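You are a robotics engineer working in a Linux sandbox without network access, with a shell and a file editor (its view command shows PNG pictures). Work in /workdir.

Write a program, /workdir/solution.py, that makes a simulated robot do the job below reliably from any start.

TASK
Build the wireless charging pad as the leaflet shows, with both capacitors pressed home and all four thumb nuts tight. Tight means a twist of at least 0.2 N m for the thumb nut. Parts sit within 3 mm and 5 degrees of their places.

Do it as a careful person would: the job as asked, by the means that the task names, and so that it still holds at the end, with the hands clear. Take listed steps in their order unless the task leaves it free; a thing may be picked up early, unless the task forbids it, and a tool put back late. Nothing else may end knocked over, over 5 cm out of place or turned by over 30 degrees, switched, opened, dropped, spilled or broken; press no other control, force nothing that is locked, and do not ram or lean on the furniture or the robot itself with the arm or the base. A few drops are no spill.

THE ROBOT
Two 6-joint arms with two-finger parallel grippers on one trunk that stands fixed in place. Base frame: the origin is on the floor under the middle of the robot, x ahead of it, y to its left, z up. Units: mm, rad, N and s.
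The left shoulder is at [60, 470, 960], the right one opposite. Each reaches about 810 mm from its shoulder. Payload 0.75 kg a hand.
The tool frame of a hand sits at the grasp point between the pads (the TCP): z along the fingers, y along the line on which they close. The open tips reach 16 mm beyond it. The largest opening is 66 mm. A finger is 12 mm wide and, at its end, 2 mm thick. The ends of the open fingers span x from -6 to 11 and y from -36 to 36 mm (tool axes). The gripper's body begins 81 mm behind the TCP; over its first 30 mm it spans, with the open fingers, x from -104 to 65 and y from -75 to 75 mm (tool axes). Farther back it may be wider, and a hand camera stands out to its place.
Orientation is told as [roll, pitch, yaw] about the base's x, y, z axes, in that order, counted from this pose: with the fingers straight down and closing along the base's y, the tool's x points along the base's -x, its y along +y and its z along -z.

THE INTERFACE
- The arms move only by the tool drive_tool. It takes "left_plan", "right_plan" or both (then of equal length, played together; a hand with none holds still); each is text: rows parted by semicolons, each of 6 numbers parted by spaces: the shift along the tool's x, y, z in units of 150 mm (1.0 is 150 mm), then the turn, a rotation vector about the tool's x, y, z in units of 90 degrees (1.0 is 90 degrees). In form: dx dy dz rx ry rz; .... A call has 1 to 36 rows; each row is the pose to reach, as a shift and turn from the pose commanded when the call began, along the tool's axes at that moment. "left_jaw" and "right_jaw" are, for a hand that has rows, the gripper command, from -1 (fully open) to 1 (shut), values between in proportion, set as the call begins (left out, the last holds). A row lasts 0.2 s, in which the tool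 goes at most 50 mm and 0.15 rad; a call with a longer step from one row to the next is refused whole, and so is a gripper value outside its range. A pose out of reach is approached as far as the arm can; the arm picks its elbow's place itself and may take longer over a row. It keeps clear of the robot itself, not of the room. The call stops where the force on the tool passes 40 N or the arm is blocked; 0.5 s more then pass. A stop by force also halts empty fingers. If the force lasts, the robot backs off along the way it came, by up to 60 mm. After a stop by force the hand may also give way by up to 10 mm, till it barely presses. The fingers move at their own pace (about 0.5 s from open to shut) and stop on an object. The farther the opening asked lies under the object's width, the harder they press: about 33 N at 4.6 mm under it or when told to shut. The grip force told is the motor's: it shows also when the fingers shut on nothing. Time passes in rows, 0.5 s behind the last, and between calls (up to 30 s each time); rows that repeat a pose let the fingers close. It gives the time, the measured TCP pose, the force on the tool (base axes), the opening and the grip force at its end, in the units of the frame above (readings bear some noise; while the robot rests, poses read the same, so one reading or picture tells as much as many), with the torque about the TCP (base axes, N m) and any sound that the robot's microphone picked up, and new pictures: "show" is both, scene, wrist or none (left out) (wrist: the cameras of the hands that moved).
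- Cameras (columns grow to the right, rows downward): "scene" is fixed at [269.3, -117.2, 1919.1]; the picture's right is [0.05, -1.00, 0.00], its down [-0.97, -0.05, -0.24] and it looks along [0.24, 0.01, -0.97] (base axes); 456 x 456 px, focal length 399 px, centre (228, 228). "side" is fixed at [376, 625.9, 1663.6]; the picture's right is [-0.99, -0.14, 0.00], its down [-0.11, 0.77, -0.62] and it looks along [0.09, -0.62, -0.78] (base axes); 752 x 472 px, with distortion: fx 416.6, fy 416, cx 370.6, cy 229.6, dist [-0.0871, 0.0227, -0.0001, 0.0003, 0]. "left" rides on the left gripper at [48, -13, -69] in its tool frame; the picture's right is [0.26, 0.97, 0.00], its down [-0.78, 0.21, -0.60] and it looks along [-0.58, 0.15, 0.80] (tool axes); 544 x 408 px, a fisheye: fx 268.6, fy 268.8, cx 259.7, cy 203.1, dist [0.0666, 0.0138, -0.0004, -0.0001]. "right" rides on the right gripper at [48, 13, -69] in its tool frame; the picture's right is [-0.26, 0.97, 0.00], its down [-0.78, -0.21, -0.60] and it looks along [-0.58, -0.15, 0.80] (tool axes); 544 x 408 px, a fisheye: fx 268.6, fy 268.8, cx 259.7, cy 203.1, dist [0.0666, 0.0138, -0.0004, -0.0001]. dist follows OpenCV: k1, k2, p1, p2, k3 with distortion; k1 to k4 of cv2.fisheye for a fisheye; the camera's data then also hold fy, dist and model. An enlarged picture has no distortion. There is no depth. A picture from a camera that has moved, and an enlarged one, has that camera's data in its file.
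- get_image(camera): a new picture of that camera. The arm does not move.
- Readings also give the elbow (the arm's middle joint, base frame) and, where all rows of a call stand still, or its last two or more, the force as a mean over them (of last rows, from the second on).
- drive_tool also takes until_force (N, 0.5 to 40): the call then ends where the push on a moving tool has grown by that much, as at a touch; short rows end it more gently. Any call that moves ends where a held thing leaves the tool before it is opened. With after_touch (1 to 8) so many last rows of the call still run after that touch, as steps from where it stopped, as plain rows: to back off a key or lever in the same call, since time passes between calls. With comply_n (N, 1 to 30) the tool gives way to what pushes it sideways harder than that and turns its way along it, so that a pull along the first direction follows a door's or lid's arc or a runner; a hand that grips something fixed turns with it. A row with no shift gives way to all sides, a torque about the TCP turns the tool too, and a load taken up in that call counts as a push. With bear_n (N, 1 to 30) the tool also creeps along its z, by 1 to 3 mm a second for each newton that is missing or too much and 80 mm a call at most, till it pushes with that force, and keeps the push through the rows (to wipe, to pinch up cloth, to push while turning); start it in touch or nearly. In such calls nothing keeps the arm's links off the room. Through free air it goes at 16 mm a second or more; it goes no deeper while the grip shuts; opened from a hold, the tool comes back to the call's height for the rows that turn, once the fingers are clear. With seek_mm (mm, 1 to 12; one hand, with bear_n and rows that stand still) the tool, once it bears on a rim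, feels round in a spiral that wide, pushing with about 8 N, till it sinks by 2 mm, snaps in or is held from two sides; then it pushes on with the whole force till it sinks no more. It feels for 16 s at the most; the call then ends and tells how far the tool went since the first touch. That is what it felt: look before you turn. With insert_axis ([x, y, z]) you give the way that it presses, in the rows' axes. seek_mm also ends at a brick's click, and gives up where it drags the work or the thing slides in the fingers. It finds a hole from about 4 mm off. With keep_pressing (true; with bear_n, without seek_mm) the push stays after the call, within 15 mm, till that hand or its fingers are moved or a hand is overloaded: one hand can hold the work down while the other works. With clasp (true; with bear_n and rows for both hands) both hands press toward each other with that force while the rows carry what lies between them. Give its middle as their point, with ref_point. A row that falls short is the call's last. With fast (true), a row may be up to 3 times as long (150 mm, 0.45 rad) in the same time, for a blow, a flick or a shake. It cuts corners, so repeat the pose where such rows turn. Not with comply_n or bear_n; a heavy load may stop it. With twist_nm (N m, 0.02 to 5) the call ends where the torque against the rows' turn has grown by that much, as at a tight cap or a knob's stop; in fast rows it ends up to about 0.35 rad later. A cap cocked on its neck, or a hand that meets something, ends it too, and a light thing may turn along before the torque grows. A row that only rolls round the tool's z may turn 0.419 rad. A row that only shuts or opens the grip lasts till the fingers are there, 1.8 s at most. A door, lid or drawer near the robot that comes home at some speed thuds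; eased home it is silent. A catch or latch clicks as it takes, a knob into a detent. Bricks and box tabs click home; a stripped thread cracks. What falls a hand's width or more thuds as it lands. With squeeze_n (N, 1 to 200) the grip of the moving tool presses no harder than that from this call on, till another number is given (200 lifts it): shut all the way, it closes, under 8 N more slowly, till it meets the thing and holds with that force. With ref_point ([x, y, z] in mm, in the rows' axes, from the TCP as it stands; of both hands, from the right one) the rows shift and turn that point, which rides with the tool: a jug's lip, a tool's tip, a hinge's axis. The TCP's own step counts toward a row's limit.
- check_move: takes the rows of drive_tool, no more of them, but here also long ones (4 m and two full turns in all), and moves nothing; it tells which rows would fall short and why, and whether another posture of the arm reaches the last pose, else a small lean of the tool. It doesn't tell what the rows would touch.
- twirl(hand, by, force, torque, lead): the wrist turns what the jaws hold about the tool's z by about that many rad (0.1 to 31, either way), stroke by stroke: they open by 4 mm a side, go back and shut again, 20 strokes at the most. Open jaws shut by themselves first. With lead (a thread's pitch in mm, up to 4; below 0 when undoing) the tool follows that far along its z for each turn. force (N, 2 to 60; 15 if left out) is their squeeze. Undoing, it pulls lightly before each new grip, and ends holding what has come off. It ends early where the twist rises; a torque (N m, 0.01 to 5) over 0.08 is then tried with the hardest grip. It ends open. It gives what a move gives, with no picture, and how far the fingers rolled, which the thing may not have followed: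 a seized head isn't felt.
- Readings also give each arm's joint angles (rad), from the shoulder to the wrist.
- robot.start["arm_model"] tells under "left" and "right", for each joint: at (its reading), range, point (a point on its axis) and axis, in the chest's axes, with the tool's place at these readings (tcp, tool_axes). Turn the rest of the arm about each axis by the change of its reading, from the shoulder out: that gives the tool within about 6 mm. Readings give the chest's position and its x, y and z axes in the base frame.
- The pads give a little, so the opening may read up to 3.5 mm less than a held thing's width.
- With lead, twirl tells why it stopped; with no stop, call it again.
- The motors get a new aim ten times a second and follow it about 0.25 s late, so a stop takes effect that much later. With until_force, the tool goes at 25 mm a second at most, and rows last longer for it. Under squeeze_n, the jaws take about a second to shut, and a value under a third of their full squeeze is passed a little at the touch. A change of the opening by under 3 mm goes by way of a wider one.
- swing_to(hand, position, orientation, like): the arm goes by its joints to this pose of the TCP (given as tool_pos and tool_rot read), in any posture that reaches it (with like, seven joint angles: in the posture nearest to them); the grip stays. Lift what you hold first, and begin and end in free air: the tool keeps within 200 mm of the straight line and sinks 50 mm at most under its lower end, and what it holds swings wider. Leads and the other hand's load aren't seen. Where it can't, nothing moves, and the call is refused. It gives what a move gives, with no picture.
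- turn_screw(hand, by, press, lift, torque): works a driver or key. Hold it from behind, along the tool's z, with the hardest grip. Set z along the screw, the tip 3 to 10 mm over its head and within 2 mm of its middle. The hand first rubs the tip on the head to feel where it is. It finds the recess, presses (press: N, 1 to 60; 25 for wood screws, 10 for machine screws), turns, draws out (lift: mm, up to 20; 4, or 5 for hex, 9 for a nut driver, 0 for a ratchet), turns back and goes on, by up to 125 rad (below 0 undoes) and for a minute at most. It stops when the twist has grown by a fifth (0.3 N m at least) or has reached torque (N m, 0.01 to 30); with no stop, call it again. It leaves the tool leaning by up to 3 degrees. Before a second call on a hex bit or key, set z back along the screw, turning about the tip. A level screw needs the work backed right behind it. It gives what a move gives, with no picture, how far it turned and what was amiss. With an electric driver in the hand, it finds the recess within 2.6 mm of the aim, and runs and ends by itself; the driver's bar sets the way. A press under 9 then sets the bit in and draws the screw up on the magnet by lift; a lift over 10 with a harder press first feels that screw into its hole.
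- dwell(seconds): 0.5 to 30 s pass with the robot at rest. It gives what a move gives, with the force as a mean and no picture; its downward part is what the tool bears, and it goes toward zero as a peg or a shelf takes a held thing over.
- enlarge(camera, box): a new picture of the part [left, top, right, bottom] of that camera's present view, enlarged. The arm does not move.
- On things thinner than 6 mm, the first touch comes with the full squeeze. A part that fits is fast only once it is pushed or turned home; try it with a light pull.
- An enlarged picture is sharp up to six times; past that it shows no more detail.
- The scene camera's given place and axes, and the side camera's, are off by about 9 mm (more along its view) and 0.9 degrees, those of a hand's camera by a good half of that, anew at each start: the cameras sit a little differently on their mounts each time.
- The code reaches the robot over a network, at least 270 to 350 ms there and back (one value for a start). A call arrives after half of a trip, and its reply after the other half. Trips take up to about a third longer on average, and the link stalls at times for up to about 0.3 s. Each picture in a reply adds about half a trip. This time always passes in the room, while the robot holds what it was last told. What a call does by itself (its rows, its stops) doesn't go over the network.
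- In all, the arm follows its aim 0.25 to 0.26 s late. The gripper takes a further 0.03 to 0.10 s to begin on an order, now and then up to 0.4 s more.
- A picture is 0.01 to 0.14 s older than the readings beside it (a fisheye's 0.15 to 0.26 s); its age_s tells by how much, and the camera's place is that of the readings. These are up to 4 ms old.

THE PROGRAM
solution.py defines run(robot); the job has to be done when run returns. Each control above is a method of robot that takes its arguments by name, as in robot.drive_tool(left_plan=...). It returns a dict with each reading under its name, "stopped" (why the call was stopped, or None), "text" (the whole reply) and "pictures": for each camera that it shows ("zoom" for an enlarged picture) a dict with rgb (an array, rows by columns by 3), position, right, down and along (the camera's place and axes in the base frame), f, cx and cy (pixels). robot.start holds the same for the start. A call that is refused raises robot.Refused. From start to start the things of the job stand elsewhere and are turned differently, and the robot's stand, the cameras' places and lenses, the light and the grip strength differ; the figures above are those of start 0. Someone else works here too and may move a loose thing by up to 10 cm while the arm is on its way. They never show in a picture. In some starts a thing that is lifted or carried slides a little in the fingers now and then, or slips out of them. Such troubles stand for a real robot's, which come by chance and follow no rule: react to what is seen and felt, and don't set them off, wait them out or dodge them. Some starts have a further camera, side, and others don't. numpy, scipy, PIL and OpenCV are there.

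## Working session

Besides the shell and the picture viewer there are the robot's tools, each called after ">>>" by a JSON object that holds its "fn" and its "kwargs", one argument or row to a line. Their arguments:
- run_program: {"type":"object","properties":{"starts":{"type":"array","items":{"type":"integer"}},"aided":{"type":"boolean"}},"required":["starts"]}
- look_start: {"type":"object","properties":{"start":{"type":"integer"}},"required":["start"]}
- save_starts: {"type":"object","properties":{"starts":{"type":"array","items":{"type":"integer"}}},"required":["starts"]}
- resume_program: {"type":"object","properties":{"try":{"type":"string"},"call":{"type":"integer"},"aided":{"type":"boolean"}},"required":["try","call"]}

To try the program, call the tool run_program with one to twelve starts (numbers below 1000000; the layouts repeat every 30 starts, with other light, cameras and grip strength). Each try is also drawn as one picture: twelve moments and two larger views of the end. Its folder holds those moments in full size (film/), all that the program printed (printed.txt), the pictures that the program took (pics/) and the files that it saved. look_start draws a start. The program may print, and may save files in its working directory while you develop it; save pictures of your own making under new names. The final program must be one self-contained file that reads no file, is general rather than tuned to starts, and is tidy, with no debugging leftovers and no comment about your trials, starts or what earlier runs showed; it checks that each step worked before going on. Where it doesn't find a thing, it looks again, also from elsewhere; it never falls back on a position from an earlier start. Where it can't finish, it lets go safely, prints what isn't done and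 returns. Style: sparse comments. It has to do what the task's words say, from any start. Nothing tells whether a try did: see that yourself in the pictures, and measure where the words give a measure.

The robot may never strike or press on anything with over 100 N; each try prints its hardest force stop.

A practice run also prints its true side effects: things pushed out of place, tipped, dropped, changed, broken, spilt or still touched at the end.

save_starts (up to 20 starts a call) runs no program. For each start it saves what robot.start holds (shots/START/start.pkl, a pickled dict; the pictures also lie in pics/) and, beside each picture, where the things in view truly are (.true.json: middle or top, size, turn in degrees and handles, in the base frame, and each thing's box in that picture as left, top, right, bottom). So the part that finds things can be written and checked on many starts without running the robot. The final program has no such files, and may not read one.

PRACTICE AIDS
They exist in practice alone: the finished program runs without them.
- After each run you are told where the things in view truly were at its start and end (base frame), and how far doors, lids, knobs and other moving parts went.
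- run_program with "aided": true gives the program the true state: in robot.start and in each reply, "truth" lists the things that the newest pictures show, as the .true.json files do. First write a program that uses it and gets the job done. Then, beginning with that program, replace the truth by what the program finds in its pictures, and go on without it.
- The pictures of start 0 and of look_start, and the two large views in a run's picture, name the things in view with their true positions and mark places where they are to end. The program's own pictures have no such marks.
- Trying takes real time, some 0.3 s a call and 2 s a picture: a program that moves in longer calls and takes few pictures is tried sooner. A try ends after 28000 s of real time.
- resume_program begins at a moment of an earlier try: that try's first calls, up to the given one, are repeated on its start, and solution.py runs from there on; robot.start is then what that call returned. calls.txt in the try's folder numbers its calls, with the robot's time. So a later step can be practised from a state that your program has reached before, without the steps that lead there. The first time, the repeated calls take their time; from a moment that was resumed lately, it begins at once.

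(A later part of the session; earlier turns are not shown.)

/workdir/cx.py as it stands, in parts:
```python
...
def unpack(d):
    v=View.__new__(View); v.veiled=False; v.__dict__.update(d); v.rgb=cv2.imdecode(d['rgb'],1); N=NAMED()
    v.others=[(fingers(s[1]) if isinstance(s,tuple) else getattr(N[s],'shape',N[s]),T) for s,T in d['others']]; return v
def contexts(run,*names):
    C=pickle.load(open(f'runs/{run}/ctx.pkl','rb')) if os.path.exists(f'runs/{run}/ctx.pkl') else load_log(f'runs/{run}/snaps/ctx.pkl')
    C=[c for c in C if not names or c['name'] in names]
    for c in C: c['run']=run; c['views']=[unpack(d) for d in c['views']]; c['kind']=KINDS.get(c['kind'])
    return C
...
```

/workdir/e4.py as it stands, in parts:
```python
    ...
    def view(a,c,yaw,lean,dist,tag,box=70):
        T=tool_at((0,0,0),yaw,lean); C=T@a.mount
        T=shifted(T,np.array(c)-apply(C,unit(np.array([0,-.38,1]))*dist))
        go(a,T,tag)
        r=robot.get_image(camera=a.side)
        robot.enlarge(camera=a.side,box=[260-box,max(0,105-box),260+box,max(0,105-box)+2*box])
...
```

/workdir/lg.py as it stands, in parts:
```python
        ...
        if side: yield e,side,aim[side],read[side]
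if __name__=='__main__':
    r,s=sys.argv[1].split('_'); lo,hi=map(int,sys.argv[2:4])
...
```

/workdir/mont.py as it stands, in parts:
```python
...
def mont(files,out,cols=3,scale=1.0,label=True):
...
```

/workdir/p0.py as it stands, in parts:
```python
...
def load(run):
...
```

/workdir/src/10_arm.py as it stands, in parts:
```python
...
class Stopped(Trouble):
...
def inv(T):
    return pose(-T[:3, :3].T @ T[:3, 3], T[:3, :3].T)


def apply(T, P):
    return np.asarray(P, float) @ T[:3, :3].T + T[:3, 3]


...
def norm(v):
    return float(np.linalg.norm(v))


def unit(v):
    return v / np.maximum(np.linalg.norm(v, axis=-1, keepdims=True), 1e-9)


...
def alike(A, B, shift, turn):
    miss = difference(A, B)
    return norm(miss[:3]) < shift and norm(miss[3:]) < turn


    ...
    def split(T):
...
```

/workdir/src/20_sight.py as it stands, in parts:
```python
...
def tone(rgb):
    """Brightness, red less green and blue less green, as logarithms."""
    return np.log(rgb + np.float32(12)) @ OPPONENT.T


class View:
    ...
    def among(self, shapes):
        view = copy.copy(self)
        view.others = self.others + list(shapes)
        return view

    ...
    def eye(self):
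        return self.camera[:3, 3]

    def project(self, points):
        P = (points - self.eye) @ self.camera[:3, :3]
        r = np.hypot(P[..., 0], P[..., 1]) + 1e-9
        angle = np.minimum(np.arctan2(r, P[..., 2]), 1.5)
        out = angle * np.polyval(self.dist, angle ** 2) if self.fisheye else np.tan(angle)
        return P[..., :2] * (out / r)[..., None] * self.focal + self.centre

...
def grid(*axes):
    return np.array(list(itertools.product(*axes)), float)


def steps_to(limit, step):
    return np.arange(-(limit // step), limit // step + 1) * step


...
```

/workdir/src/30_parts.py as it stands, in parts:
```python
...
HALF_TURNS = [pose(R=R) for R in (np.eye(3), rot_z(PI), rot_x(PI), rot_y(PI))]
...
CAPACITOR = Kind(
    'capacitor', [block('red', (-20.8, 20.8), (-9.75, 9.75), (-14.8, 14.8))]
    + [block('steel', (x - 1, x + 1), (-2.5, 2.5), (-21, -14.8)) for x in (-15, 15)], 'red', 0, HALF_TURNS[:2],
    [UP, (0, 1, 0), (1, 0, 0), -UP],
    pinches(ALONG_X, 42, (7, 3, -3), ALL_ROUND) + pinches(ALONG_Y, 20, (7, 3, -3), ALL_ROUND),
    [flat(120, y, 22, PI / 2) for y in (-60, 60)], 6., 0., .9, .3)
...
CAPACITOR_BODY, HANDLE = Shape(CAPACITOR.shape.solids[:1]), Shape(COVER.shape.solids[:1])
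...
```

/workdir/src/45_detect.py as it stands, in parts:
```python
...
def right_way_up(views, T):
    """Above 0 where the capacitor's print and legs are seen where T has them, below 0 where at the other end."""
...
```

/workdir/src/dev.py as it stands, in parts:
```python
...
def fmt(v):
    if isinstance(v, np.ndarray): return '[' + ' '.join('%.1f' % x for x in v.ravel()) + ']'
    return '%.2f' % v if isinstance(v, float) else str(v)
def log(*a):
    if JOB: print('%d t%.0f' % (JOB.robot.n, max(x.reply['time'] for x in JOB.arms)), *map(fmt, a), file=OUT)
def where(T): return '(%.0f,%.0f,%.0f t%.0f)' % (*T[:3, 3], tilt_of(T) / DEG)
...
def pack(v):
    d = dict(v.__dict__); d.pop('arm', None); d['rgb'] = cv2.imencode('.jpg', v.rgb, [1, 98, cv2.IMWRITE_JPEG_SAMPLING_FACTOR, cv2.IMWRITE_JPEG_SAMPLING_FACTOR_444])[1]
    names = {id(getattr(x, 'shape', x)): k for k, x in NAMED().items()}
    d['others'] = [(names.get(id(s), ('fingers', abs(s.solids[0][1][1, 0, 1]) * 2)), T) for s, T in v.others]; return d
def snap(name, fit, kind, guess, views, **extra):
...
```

View /workdir/v/a.png

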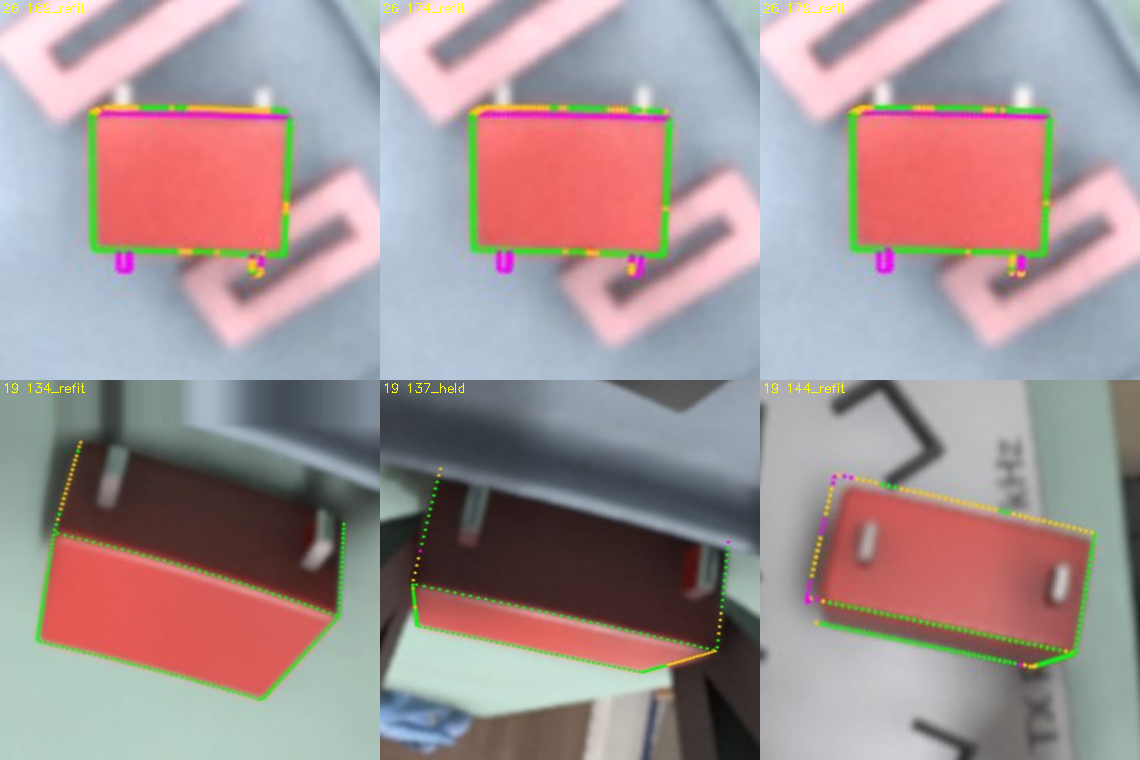

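```bash
cd /workdir && export OMP_NUM_THREADS=1 && ls runs | cut -c1-3 | uniq | tr '\n' ' '; python3 - <<'E'
exec(open('cx.py').read())
import glob
for run in sorted(glob.glob('runs/02[0-3]_*')):
    run=run[5:]
    try: C=[c for c in contexts(run,'refit','held') if c['kind'] is CAPACITOR]
    except Exception as e: print(run,e); continue
    last=None
    for c in C:
        if last is not None and alike(last,c['pose'],6,.3) and c['name']=='refit' and run.endswith('26') and c['n']>110: continue
        if c['name']=='held' and last is not None and not alike(last,c['pose'],6,.3): continue
        last=c['pose']
        print(run,c['n'],c['name'],where(c['pose']),'%.2f'%c['support'],len(c['views']),['%.3f'%right_way_up([v],c['pose']) for v in c['views']])
E
```

```text
001 004 005 006 007 008 009 010 011 012 013 014 015 016 017 018 019 020 021 022 023 021_start10 237 refit (616,521,761 t0) 0.81 1 ['0.127']
021_start10 288 refit (529,175,761 t0) 0.90 1 ['0.164']
021_start10 289 refit (530,176,760 t0) 0.93 1 ['0.153']
021_start10 292 held (530,175,760 t0) 0.81 1 ['0.080']
021_start10 336 refit (558,174,761 t0) 0.91 1 ['0.158']
021_start10 337 refit (558,175,760 t0) 0.93 1 ['0.153']
021_start10 341 held (558,176,760 t0) 0.80 1 ['0.071']
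021_start10 383 refit (558,176,761 t0) 0.90 1 ['0.160']
021_start10 384 refit (558,176,760 t0) 0.94 1 ['0.153']
021_start10 387 held (559,176,761 t1) 0.75 1 ['0.162']
021_start10 401 refit (769,415,760 t0) 0.89 1 ['0.085']
021_start10 449 refit (451,284,755 t90) 0.88 1 ['0.064']
021_start10 450 refit (452,284,755 t90) 0.83 1 ['0.058']
021_start10 454 held (452,284,755 t90) 0.84 1 ['0.176']
021_start10 502 refit (447,282,755 t90) 0.69 1 ['0.008']
021_start10 503 refit (448,283,755 t90) 0.79 1 ['0.295']
021_start10 507 held (448,283,754 t89) 0.69 1 ['0.518']
021_start10 514 refit (432,392,755 t90) 0.76 1 ['0.246']
021_start10 515 refit (432,391,755 t90) 0.72 1 ['0.052']
021_start10 520 held (430,391,754 t87) 0.83 1 ['0.200']
021_start10 573 refit (470,261,755 t90) 0.89 1 ['0.053']
021_start10 574 refit (471,261,755 t90) 0.89 1 ['0.051']
021_start10 579 held (471,262,755 t90) 0.82 1 ['0.190']
021_start10 631 refit (448,282,755 t90) 0.72 1 ['0.036']
021_start16 199 refit (577,474,768 t4) 0.81 2 ['0.196', '0.211']
021_start16 235 refit (345,410,767 t0) 0.85 1 ['0.256']
021_start16 238 held (344,412,767 t3) 0.81 1 ['0.343']
021_start16 283 refit (380,260,766 t0) 0.96 1 ['0.267']
021_start16 284 refit (380,260,767 t0) 0.94 1 ['0.256']
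021_start16 287 held (380,261,767 t2) 0.81 1 ['0.297']
021_start16 332 refit (376,263,766 t0) 0.92 1 ['0.246']
021_start16 333 refit (376,263,767 t0) 0.95 1 ['0.272']
021_start16 336 held (377,264,767 t0) 0.78 1 ['0.339']
021_start19 257 refit (537,437,766 t0) 0.89 1 ['0.263']
021_start19 261 held (537,436,765 t1) 0.78 1 ['0.232']
021_start19 302 refit (479,213,766 t0) 0.86 1 ['0.254']
021_start19 303 refit (478,214,766 t0) 0.86 1 ['0.256']
021_start19 308 held (479,214,765 t0) 0.81 1 ['0.289']
021_start19 350 refit (479,213,766 t0) 0.89 1 ['0.254']
021_start19 351 refit (479,213,766 t0) 0.87 1 ['0.246']
021_start19 354 held (478,213,765 t1) 0.75 1 ['0.277']
021_start19 399 refit (502,213,766 t0) 0.88 1 ['0.244']
021_start19 400 refit (503,213,765 t0) 0.89 1 ['0.253']
021_start19 403 held (502,212,765 t1) 0.81 1 ['0.071']
021_start19 445 refit (503,215,766 t0) 0.85 1 ['0.246']
021_start19 446 refit (503,215,766 t0) 0.85 1 ['0.250']
021_start19 449 held (503,214,765 t1) 0.80 1 ['0.320']
021_start19 489 refit (451,128,761 t0) 0.91 1 ['0.248']
021_start19 490 refit (450,128,760 t0) 0.92 1 ['0.250']
021_start19 494 held (451,128,761 t1) 0.75 1 ['0.299']
021_start19 536 refit (507,214,766 t0) 0.87 1 ['0.255']
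021_start19 537 refit (507,214,766 t0) 0.88 1 ['0.256']
021_start19 540 held (506,214,765 t0) 0.82 1 ['0.283']
021_start19 585 refit (424,237,766 t0) 0.90 1 ['0.248']
021_start19 586 refit (424,237,766 t0) 0.88 1 ['0.251']
021_start19 589 held (424,237,765 t0) 0.83 1 ['0.288']
021_start19 638 refit (471,215,766 t0) 0.89 1 ['0.249']
021_start3 214 refit (648,284,760 t4) 0.71 2 ['0.055', '0.204']
021_start3 258 refit (468,121,765 t0) 0.92 1 ['0.182']
021_start3 259 refit (337,414,761 t0) 0.94 1 ['0.290']
021_start3 310 refit (401,228,766 t0) 0.95 1 ['0.263']
021_start3 311 refit (400,228,766 t0) 0.95 1 ['0.261']
021_start3 314 held (401,229,766 t1) 0.89 1 ['0.244']
021_start3 366 refit (400,227,766 t0) 0.94 1 ['0.259']
021_start3 367 refit (400,227,766 t0) 0.95 1 ['0.264']
021_start3 371 held (401,226,766 t7) 0.84 1 ['0.250']
021_start3 416 refit (401,226,766 t0) 0.95 1 ['0.269']
021_start3 417 refit (401,226,766 t0) 0.95 1 ['0.271']
021_start3 420 held (401,226,765 t0) 0.90 1 ['0.245']
021_start3 463 refit (400,227,766 t0) 0.95 1 ['0.264']
021_start3 464 refit (400,226,766 t0) 0.95 1 ['0.265']
021_start3 467 held (400,227,766 t0) 0.89 1 ['0.249']
021_start3 510 refit (400,226,766 t0) 0.95 1 ['0.259']
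021_start3 511 refit (400,226,766 t0) 0.95 1 ['0.273']
021_start3 514 held (399,227,765 t1) 0.90 1 ['0.239']
021_start3 558 refit (400,227,766 t0) 0.94 1 ['0.261']
021_start3 559 refit (399,227,766 t0) 0.95 1 ['0.273']
021_start3 562 held (400,227,766 t0) 0.87 1 ['0.248']
021_start3 603 refit (401,226,766 t0) 0.96 1 ['0.260']
021_start4 537 refit (562,438,765 t0) 0.91 1 ['0.155']
021_start4 585 refit (528,188,760 t0) 0.94 1 ['0.152']
021_start8 290 refit (730,290,761 t0) 0.95 1 ['0.181']
021_start8 295 held (731,291,761 t4) 0.88 1 ['0.161']
021_start8 343 refit (378,246,766 t0) 0.94 1 ['0.180']
021_start8 344 refit (378,246,766 t0) 0.80 1 ['0.180']
021_start8 349 held (377,248,766 t0) 0.48 1 ['0.037']
021_start8 392 refit (388,253,766 t0) 0.96 1 ['0.184']
021_start8 393 refit (388,253,766 t0) 0.81 1 ['0.181']
021_start8 396 held (388,253,766 t0) 0.89 1 ['0.172']
021_start8 443 refit (436,228,766 t0) 0.84 1 ['0.169']
021_start8 444 refit (436,228,766 t0) 0.80 1 ['0.170']
021_start8 447 held (436,229,765 t4) 0.75 1 ['0.140']
021_start8 492 refit (388,252,766 t0) 0.80 1 ['0.177']
021_start8 493 refit (388,252,766 t0) 0.79 1 ['0.180']
021_start8 496 held (388,252,765 t2) 0.72 1 ['0.163']
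021_start8 540 refit (416,239,766 t0) 0.95 1 ['0.177']
021_start8 541 refit (416,239,766 t0) 0.80 1 ['0.167']
021_start8 544 held (417,240,766 t3) 0.92 1 ['0.159']
021_start8 589 refit (408,247,766 t0) 0.95 1 ['0.178']
021_start8 590 refit (408,246,766 t0) 0.78 1 ['0.181']
021_start8 595 held (407,248,766 t0) 0.54 1 ['0.018']
021_start8 642 refit (416,239,766 t0) 0.79 1 ['0.158']
022_start16 [Errno 2] No such file or directory: 'runs/022_start16/snaps/ctx.pkl'
023_start13 82 refit (573,429,767 t2) 0.81 2 ['0.275', '0.148']
023_start13 85 held (572,430,768 t3) 0.86 1 ['0.342']
023_start13 101 refit (730,382,758 t76) 0.77 2 ['0.482', '0.224']
023_start13 112 refit (395,7,761 t90) 0.85 1 ['0.424']
023_start13 114 refit (396,9,761 t90) 0.71 1 ['0.007']
023_start13 124 refit (424,-406,749 t90) 0.88 1 ['0.039']
023_start13 126 refit (425,-406,749 t90) 0.89 1 ['0.037']
023_start15 71 refit (420,539,760 t0) 0.84 1 ['0.260']
023_start15 89 refit (607,522,750 t90) 0.74 1 ['0.130']
023_start15 99 refit (401,363,755 t90) 0.79 1 ['0.161']
023_start15 100 refit (401,365,755 t90) 0.71 1 ['0.034']
023_start15 103 held (402,365,755 t90) 0.56 1 ['0.078']
023_start19 117 refit (538,437,766 t0) 0.88 1 ['0.259']
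023_start19 134 refit (367,472,749 t90) 0.92 1 ['-0.005']
023_start19 137 held (367,473,749 t90) 0.83 1 ['0.112']
023_start19 144 refit (324,5,772 t0) 0.64 1 ['-0.239']
023_start19 146 refit (322,3,772 t0) 0.52 1 ['-0.294']
023_start19 147 refit (321,3,772 t1) 0.56 1 ['-0.321']
023_start19 174 refit (507,-48,772 t180) 0.81 3 ['0.202', '0.201', '0.183']
023_start19 188 refit (507,-48,772 t180) 0.81 3 ['0.203', '0.198', '0.182']
023_start19 193 refit (507,-48,772 t180) 0.79 3 ['0.202', '0.199', '0.184']
023_start19 198 refit (507,-48,772 t180) 0.81 3 ['0.206', '0.200', '0.191']
023_start19 203 refit (507,-48,772 t180) 0.79 3 ['0.204', '0.202', '0.182']
023_start19 208 refit (507,-48,772 t180) 0.80 3 ['0.203', '0.201', '0.180']
023_start19 213 refit (508,-48,772 t180) 0.81 3 ['0.206', '0.201', '0.184']
023_start19 218 refit (508,-48,772 t180) 0.81 3 ['0.203', '0.200', '0.189']
023_start19 223 refit (507,-48,771 t180) 0.82 3 ['0.204', '0.202', '0.183']
023_start19 228 refit (507,-48,771 t180) 0.83 3 ['0.204', '0.202', '0.181']
023_start19 233 refit (507,-48,771 t179) 0.81 3 ['0.205', '0.197', '0.182']
023_start19 238 refit (507,-48,771 t179) 0.81 3 ['0.206', '0.203', '0.182']
023_start19 243 refit (507,-48,771 t179) 0.80 3 ['0.204', '0.201', '0.181']
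023_start19 248 refit (507,-48,771 t179) 0.80 3 ['0.199', '0.202', '0.183']
023_start19 253 refit (508,-48,771 t179) 0.80 3 ['0.205', '0.199', '0.182']
023_start19 258 refit (508,-48,771 t179) 0.79 3 ['0.203', '0.199', '0.181']
023_start19 263 refit (507,-48,771 t179) 0.80 3 ['0.203', '0.198', '0.183']
023_start19 268 refit (508,-48,771 t179) 0.79 3 ['0.204', '0.201', '0.184']
023_start19 273 refit (508,-48,771 t179) 0.81 3 ['0.202', '0.201', '0.183']
023_start19 278 refit (508,-48,771 t179) 0.80 3 ['0.204', '0.197', '0.179']
023_start19 283 refit (507,-48,771 t179) 0.79 3 ['0.202', '0.201', '0.175']
023_start19 288 refit (507,-48,771 t179) 0.81 3 ['0.205', '0.196', '0.181']
023_start22 60 refit (728,381,749 t90) 0.91 1 ['0.200']
023_start22 72 refit (425,219,755 t90) 0.88 1 ['0.257']
023_start22 73 refit (426,219,755 t90) 0.70 1 ['0.041']
023_start22 76 held (426,220,755 t89) 0.78 1 ['0.138']
023_start22 91 refit (481,410,754 t90) 0.90 1 ['0.154']
023_start22 103 refit (342,12,772 t0) 0.91 1 ['0.185']
023_start22 105 refit (342,12,773 t0) 0.83 1 ['0.264']
023_start26 82 refit (693,529,761 t0) 0.92 1 ['0.262']
023_start26 104 refit (669,438,759 t100) 0.57 3 ['-0.170', '0.000', '0.011']
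023_start26 109 refit (669,438,759 t103) 0.57 3 ['-0.154', '0.000', '0.014']
023_start5 71 refit (370,135,764 t33) 0.86 2 ['0.134', '0.197']
023_start5 83 refit (429,-281,766 t0) 0.49 1 ['-0.370']
023_start5 84 refit (433,-279,766 t0) 0.53 1 ['-0.307']
023_start5 85 refit (433,-280,766 t0) 0.58 1 ['-0.304']
023_start5 95 refit (461,-458,761 t0) 0.47 1 ['-0.371']
023_start5 100 refit (449,426,749 t90) 0.88 1 ['0.081']
023_start5 110 refit (424,233,755 t90) 0.88 1 ['0.022']
023_start5 112 refit (424,234,755 t90) 0.81 1 ['-0.025']
023_start5 132 refit (467,-457,749 t90) 0.89 1 ['0.050']
023_start5 142 refit (425,-276,755 t90) 0.81 1 ['0.048']
023_start5 144 refit (426,-276,755 t90) 0.89 1 ['0.002']
023_start5 243 refit (525,71,772 t177) 0.67 3 ['-0.160', '-0.141', '-0.134']
023_start5 248 refit (525,71,772 t177) 0.67 3 ['-0.153', '-0.144', '-0.129']
023_start5 253 refit (525,71,772 t176) 0.66 3 ['-0.157', '-0.138', '-0.148']
023_start5 258 refit (525,71,772 t176) 0.67 3 ['-0.151', '-0.155', '-0.129']
023_start5 263 refit (525,71,772 t177) 0.66 3 ['-0.164', '-0.136', '-0.136']
023_start5 268 refit (525,71,772 t176) 0.68 3 ['-0.155', '-0.149', '-0.133']
023_start5 273 refit (525,71,772 t177) 0.66 3 ['-0.162', '-0.144', '-0.142']
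023_start5 278 refit (525,71,772 t177) 0.67 3 ['-0.153', '-0.148', '-0.131']
023_start5 283 refit (525,71,772 t177) 0.67 3 ['-0.158', '-0.138', '-0.135']
023_start5 288 refit (525,71,772 t177) 0.66 3 ['-0.155', '-0.146', '-0.137']
023_start5 293 refit (525,71,772 t177) 0.67 3 ['-0.159', '-0.139', '-0.137']
023_start5 298 refit (525,71,772 t177) 0.65 3 ['-0.161', '-0.142', '-0.129']
023_start5 303 refit (525,71,772 t177) 0.68 3 ['-0.151', '-0.148', '-0.135']
023_start5 308 refit (525,71,772 t177) 0.66 3 ['-0.155', '-0.148', '-0.138']
023_start6 95 refit (383,452,749 t90) 0.83 1 ['0.025']
023_start6 105 refit (472,332,754 t90) 0.77 1 ['0.062']
023_start6 107 refit (473,332,755 t90) 0.78 1 ['-0.037']
023_start6 128 refit (497,411,765 t0) 0.80 1 ['0.247']
023_start6 138 refit (389,6,772 t0) 0.87 1 ['0.203']
023_start6 140 refit (388,6,772 t0) 0.81 1 ['0.222']
023_start6 143 held (387,7,773 t0) 0.87 1 ['0.286']
023_start9 70 refit (439,422,761 t0) 0.86 1 ['0.183']
023_start9 73 held (439,423,760 t1) 0.86 1 ['0.285']
023_start9 80 refit (351,25,772 t0) 0.87 1 ['0.203']
023_start9 82 refit (351,26,772 t0) 0.78 1 ['0.281']
023_start9 100 refit (670,187,749 t90) 0.87 1 ['0.184']
023_start9 112 refit (374,291,755 t90) 0.87 1 ['0.203']
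023_start9 113 refit (376,291,755 t90) 0.75 1 ['0.037']
023_start9 117 held (376,291,754 t88) 0.83 1 ['0.148']
```

```bash
cd /workdir && export OMP_NUM_THREADS=1 && cat > c1.py <<'E'
exec(open('cx.py').read())
import glob
S=[]
for run in sorted(glob.glob('runs/02[013]_*')):
    run=run[5:]
    try: C=[c for c in contexts(run,'refit','held') if c['kind'] is CAPACITOR]
    except Exception as e: continue
    seen=[]
    for c in C:
        if c['name']=='held' and not any(alike(s[0],c['pose'],6,.3) for s in seen): continue
        for v in c['views']:
            rel=inv(c['pose'])@v.camera
            if any(alike(s[0],c['pose'],300,.3) and alike(s[1],rel,25,.25) for s in seen): continue
            seen.append((c['pose'],rel)); S.append(dict(run=run,n=c['n'],name=c['name'],pose=c['pose'],view=pack(v)))
print(len(S)); pickle.dump(S,open('caps.pkl','wb'))
E
sed -i 's/names.get(id(s), (/names.get(id(s), (/' src/dev.py; python3 c1.py
cat > c2.py <<'E'
exec(open('cx.py').read())
S=pickle.load(open('caps.pkl','rb'))
for s in S: s['view']=unpack(s['view'])
def crop(s,text,size=150):
    v=s['view']; px=v.project(apply(s['pose'],grid((-21,21),(-10,10),(-21,21)))); c=(px.min(0)+px.max(0))/2; h=max((px.max(0)-px.min(0)).max()/2+4,20); k=size/2/h
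    M=np.float32([[k,0,k*(h-c[0]+.5)-.5],[0,k,k*(h-c[1]+.5)-.5]])
    im=cv2.warpAffine(np.uint8(255*(np.clip(v.rgb*v.gain,0,255)/255.)**.7),M,(size,size),flags=cv2.INTER_CUBIC)[:,:,::-1].copy()
    for p in v.project(apply(s['pose'],[[-15,0,-21],[15,0,-21]])): cv2.circle(im,tuple(np.round(M@np.r_[p,1]).astype(int)),2,(0,255,0),-1)
    cv2.putText(im,text,(2,11),0,.38,(0,255,255),1); return im
if __name__=='__main__':
    mont([crop(s,'%d %s:%d %.2f'%(i,s['run'].split('start')[1],s['n'],right_way_up([s['view']],s['pose']))) for i,s in enumerate(S)],'v/a.png',11)
E
python3 c2.py
```

```text
97
```

View /workdir/v/a.png

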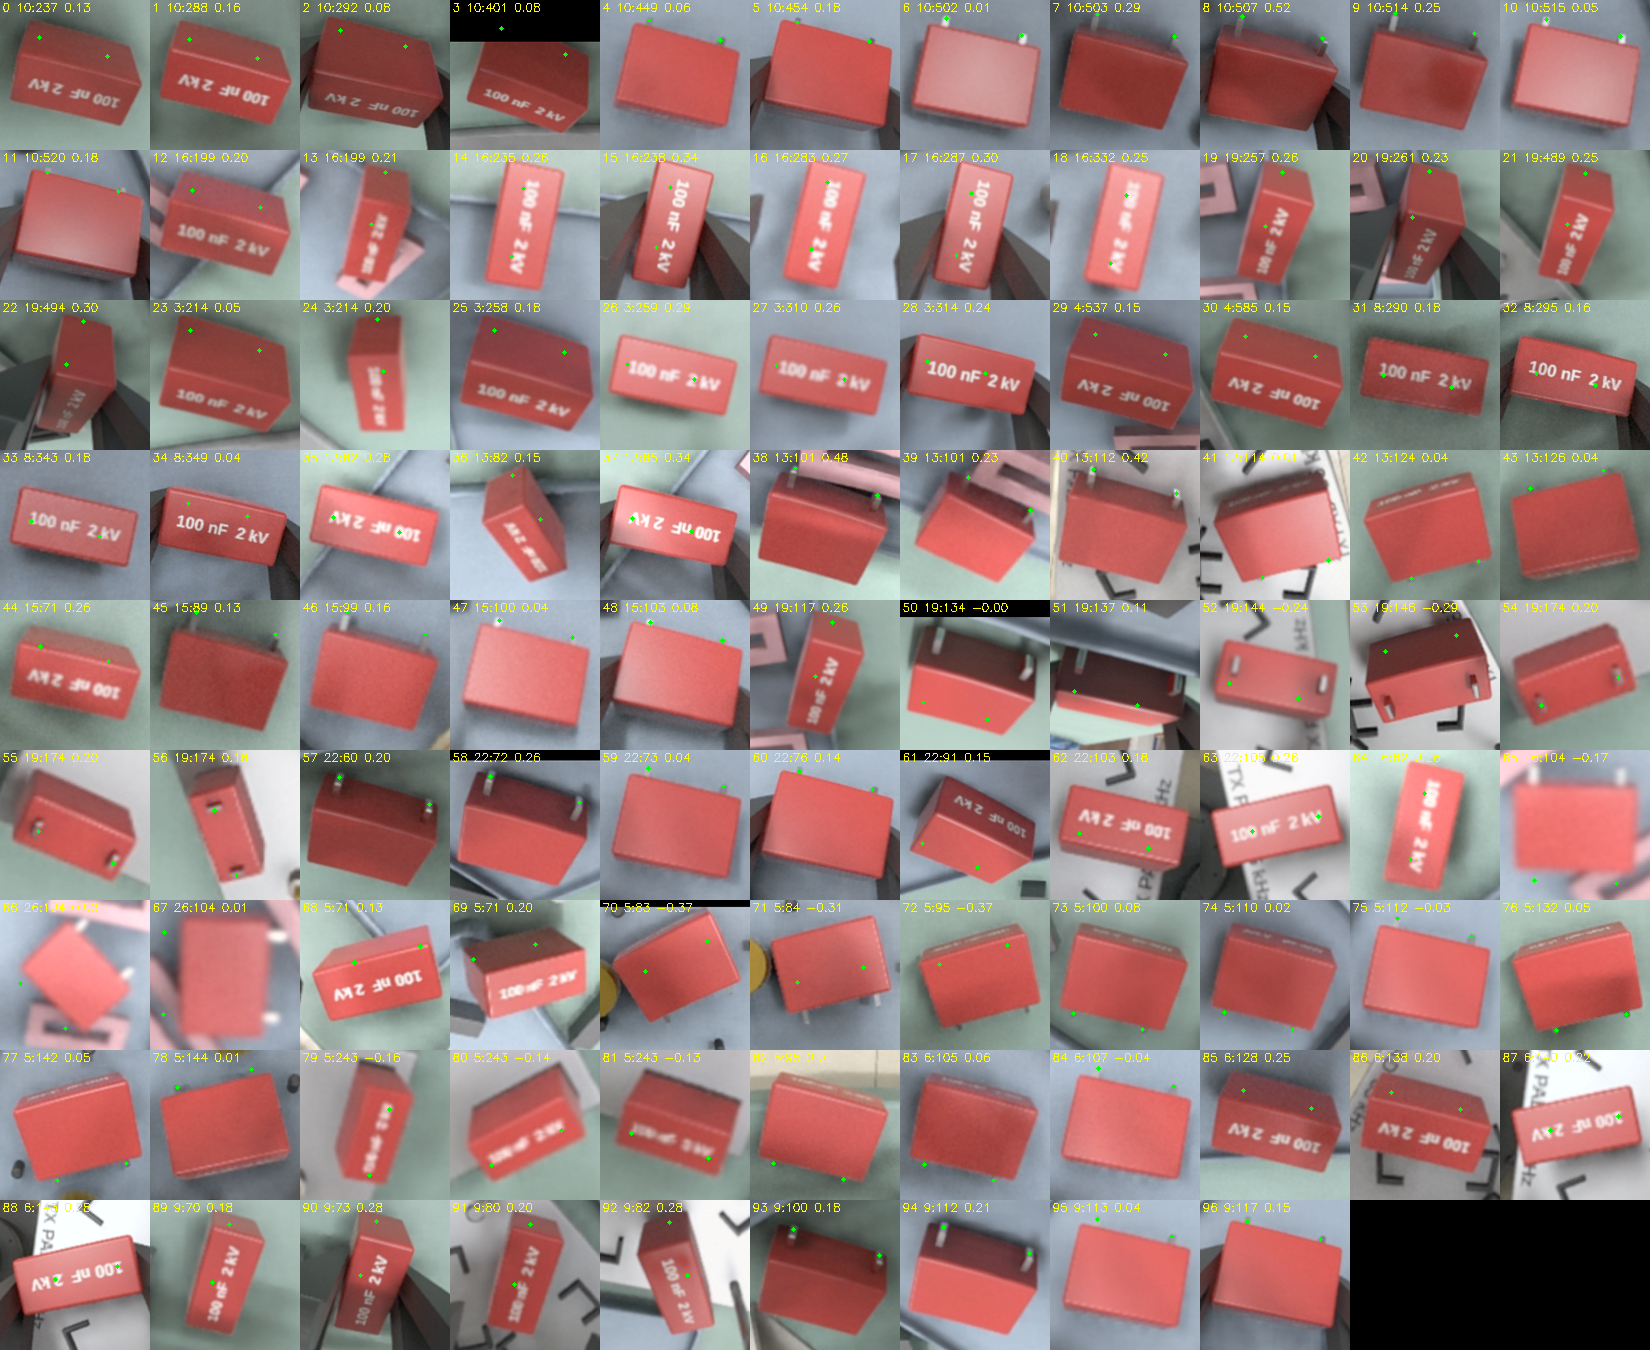

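```bash
cd /workdir && export OMP_NUM_THREADS=1 && cat > c3.py <<'E'
__name__='x'
exec(open('c2.py').read())
def parts(view,T):
    out=[]
    for side, turn in ((1, np.eye(4)), (-1, HALF_TURNS[2])):
        P, sight = T @ turn, view.eye - T[:3, 3]
        facing = P[:3, 2] @ unit(view.eye - apply(P,(0,0,14.8)))
        pr=lg=0.
        if facing > .1:
            colours, seen = view.colours(apply(P, grid((-6,-1.5,0,1.5,6), steps_to(11,.5), [14.8]).reshape(5,-1,3)[...,[1,0,2]]))
            green = np.log(colours[...,1]+12.)
            m=(green[1:4].mean(0)-green[[0,4]].mean(0))
            pr=(side*facing, float(np.mean(m)), float(np.mean(green[1:4].mean(0)-green[[0,4]].max(0))), seen.mean())
        L=[]
        for x in (-15, 15):
            points = apply(P, grid(x + np.array([-4., 0, 4]), [0], (-17.5, -18.5, -19.5)).reshape(3, 3, 3))
            colours, seen = view.among([(CAPACITOR_BODY, P)]).colours(points, 3.)
            left, middle, right = tone(colours).mean(1) * (1, 2, 2)
            if seen.all(): L.append(side*min(norm(middle - left), norm(middle - right), norm(middle - (left + right) / 2), .9))
        out.append((pr,L))
    return out
wrong={50,51,52,53,65,66,67,79,80,81}
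for i,s in enumerate(S):
    if i in (70,71,72): continue
    T=s['pose']@(HALF_TURNS[2] if i in wrong else np.eye(4))
    o=parts(s['view'],T)
    print(i,'d%.0f'%norm(s['view'].eye-T[:3,3]),' | '.join((fmt(np.array(p)*10) if p else '')+' '+fmt(np.array(L)*10) for p,L in o).replace('.0 ',' '))
E
python3 c3.py | awk 'NR<=12 || NR>=34' | paste - - | column -t -s$'\t' | cut -c1-170
```

```text
bash: column: command not found
```

```bash
cd /workdir && export OMP_NUM_THREADS=1 && python3 c3.py | awk 'NR<=12 || NR>=34' | sed 's/ 10.0\]/]/'
```

```text
0 d121 [8.4 4.9 4.7] [] |  [-5.7 -0.7]
1 d129 [8.8 7.2 6.8] [] |  [-1.3 -7.1]
2 d85 [6.1 3.7 3.5] [] |  [-1.5 -0.9]
3 d120 [6.4 5.1 4.6] [] |  [-0.9 -3.3]
4 d145 [1.5 0.7 -0.9] [] |  [-0.3 -0.2]
5 d92 [1.9 0.6 0.1] [] |  [-0.4 -0.3]
6 d143  [] |  [-0.8 -0.5]
7 d125  [2.1 4.4] | [-2.2 0.4 0.2] []
8 d86  [1.7 3.4] | [-2.8 0.3 0] []
9 d137  [3.2 6.8] | [-1.8 0.2 -0.1] []
10 d136 [1.3 0.7 -0.9] [] |  [-0.7 -0.4]
11 d94 [2.3 1.9 0.1] [] |  [-0.7 -0.2]
33 d145 [9.9 4 3.3] [] |  [-0.7 -1.1]
34 d89 [9.8 3.7 1.7] [] |  [-2.7 -1.9]
35 d133 [9.9 4.7 4.2] [] |  [-3 -1.2]
36 d174 [7.3 6.1 5.8] [] |  [-7.6 -2.7]
37 d89 [9.8 5.2 4.8] [] |  [-8.2 -1.8]
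38 d120  [5.1 6.4] | [-4.3 0.5 -0.5] []
39 d176  [5.4 1.6] | [-4.7 0.1 -0.9 9.1] []
40 d131  [2.2 9.0] | [-4.5 0.5 0] []
41 d128 [3.6 2.1 2] [] |  [-1 -0.9]
42 d136 [3.1 2.9 2.5] [] |  [-0.4 -0.9]
43 d134 [1.5 0.6 -1.1] [] |  [-0.3 -0.2]
44 d130 [9.3 7.4 5.6] [] |  [-3.3 -0.8]
45 d129  [3.5 1.6] | [-2 -0.1 -0.3] []
46 d140  [1.9 3.8] | [-1.8 0 -0.6] []
47 d141 [1.6 -0 -1.3] [] |  [-0.3 -1.1]
48 d98 [2 0.8 -0.6] [] |  [-0.3 -1.9]
49 d127 [8.3 7.1 7] [] |  [-9 -2.6]
50 d115  [2.1 9.0] | [-7.2 0.2 -0.3] []
51 d93  [5 9.0] | [-9.2 -8.1 -15.4 8.0] []
52 d142  [8.4 1.3] | [-9.7 -0.1 -0.8] []
53 d120  [9 1.7] | [-8 -0.2 -0.4] []
54 d260  [9 9.0] | [-9.3 -0 -0.4] []
55 d259  [9 4.4] | [-9 -0.1 -0.2] []
56 d261  [9 4.0] | [-9.1 -0.1 -0.4] []
57 d124  [9 6.0] | [-6.6 0.3 -0.5] []
58 d129  [8.6 9.0] | [-6.3 0.3 -0.1] []
59 d142  [] |  [-0 -0.2]
60 d98 [1.4 0.9 -0.5] [] |  [-0.1 -0.5]
61 d122 [6.7 6.2 5.7] [] |  [-0.2 -1.9]
62 d153 [9.7 5 4.6] [] |  [-1.1 -1.9]
63 d133 [9.9 3.1 2.1] [] |  [-0.6 -2.6]
64 d129 [10 5.4 4.8] [] |  [-2.5 -1.3]
65 d261  [4.7 3.3] | [-1.1 -0.1 -0.5] []
66 d261  [] |  []
67 d260  [] |  [-0.3 -0.2]
68 d129 [9.2 6.1 5.7] [] |  [-2.9 -2.9]
69 d175 [8.1 5.1 5] [] |  [-6.3 -2.6]
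73 d146 [2.4 1.2 0.5] [] |  [-0.3 -0.2]
74 d159 [2.8 1.5 1.1] [] |  [-0.8 -0.6]
75 d140  [] |  [-0.3 -0.2]
76 d126 [2.2 1.2 0.7] [] |  [-0.1 -0.3]
77 d137 [1.9 1.4 0.7] [] |  [-0.2 -0.3]
78 d136 [1.3 0.3 -1.8] [] |  [-0.6 -0.5]
79 d262 [9.1 7.5 7.4] [] |  [-5.8 -0.7]
80 d261 [8.9 7 6.9] [] |  [-2.1 -2.5]
81 d261 [8.9 6.4 6.3] [] |  [-2 -1.8]
82 d127 [2.3 1.2 0.2] [] |  [-0.3 -0.7]
83 d139 [2.1 1 0.3] [] |  [-0.3 -0.3]
84 d130  [] |  [-0.1 -0.2]
85 d126 [8.8 5.7 5.4] [] |  [-6.4 -1.2]
86 d135 [9 6.8 6.5] [] |  [-0.4 -5.6]
87 d149 [10 3.6 2.7] [] |  [-1.8 -1.2]
88 d101 [9.9 4 2.6] [] |  [-0.1 -2.0]
89 d143 [9.1 6.4 6.2] [] |  [-0.6 -9.0]
90 d106 [8.1 6.2 5.8] [] |  [-3.5 -9.0]
91 d158 [9.2 6.9 6.6] [] |  [-1.1 -9.0]
92 d128 [8.1 4.7 3.7] [] |  [-9 -2.8]
93 d132  [9 2.8] | [-6.6 0.2 -0.7] []
94 d139  [4.4 9.0] | [-6.4 0.2 -0.4] []
95 d147 [1 0.1 -1.4] [] |  [-0 -0.4]
96 d104 [1.7 1.2 -0.8] [] |  [-0.1 -0.3]
```

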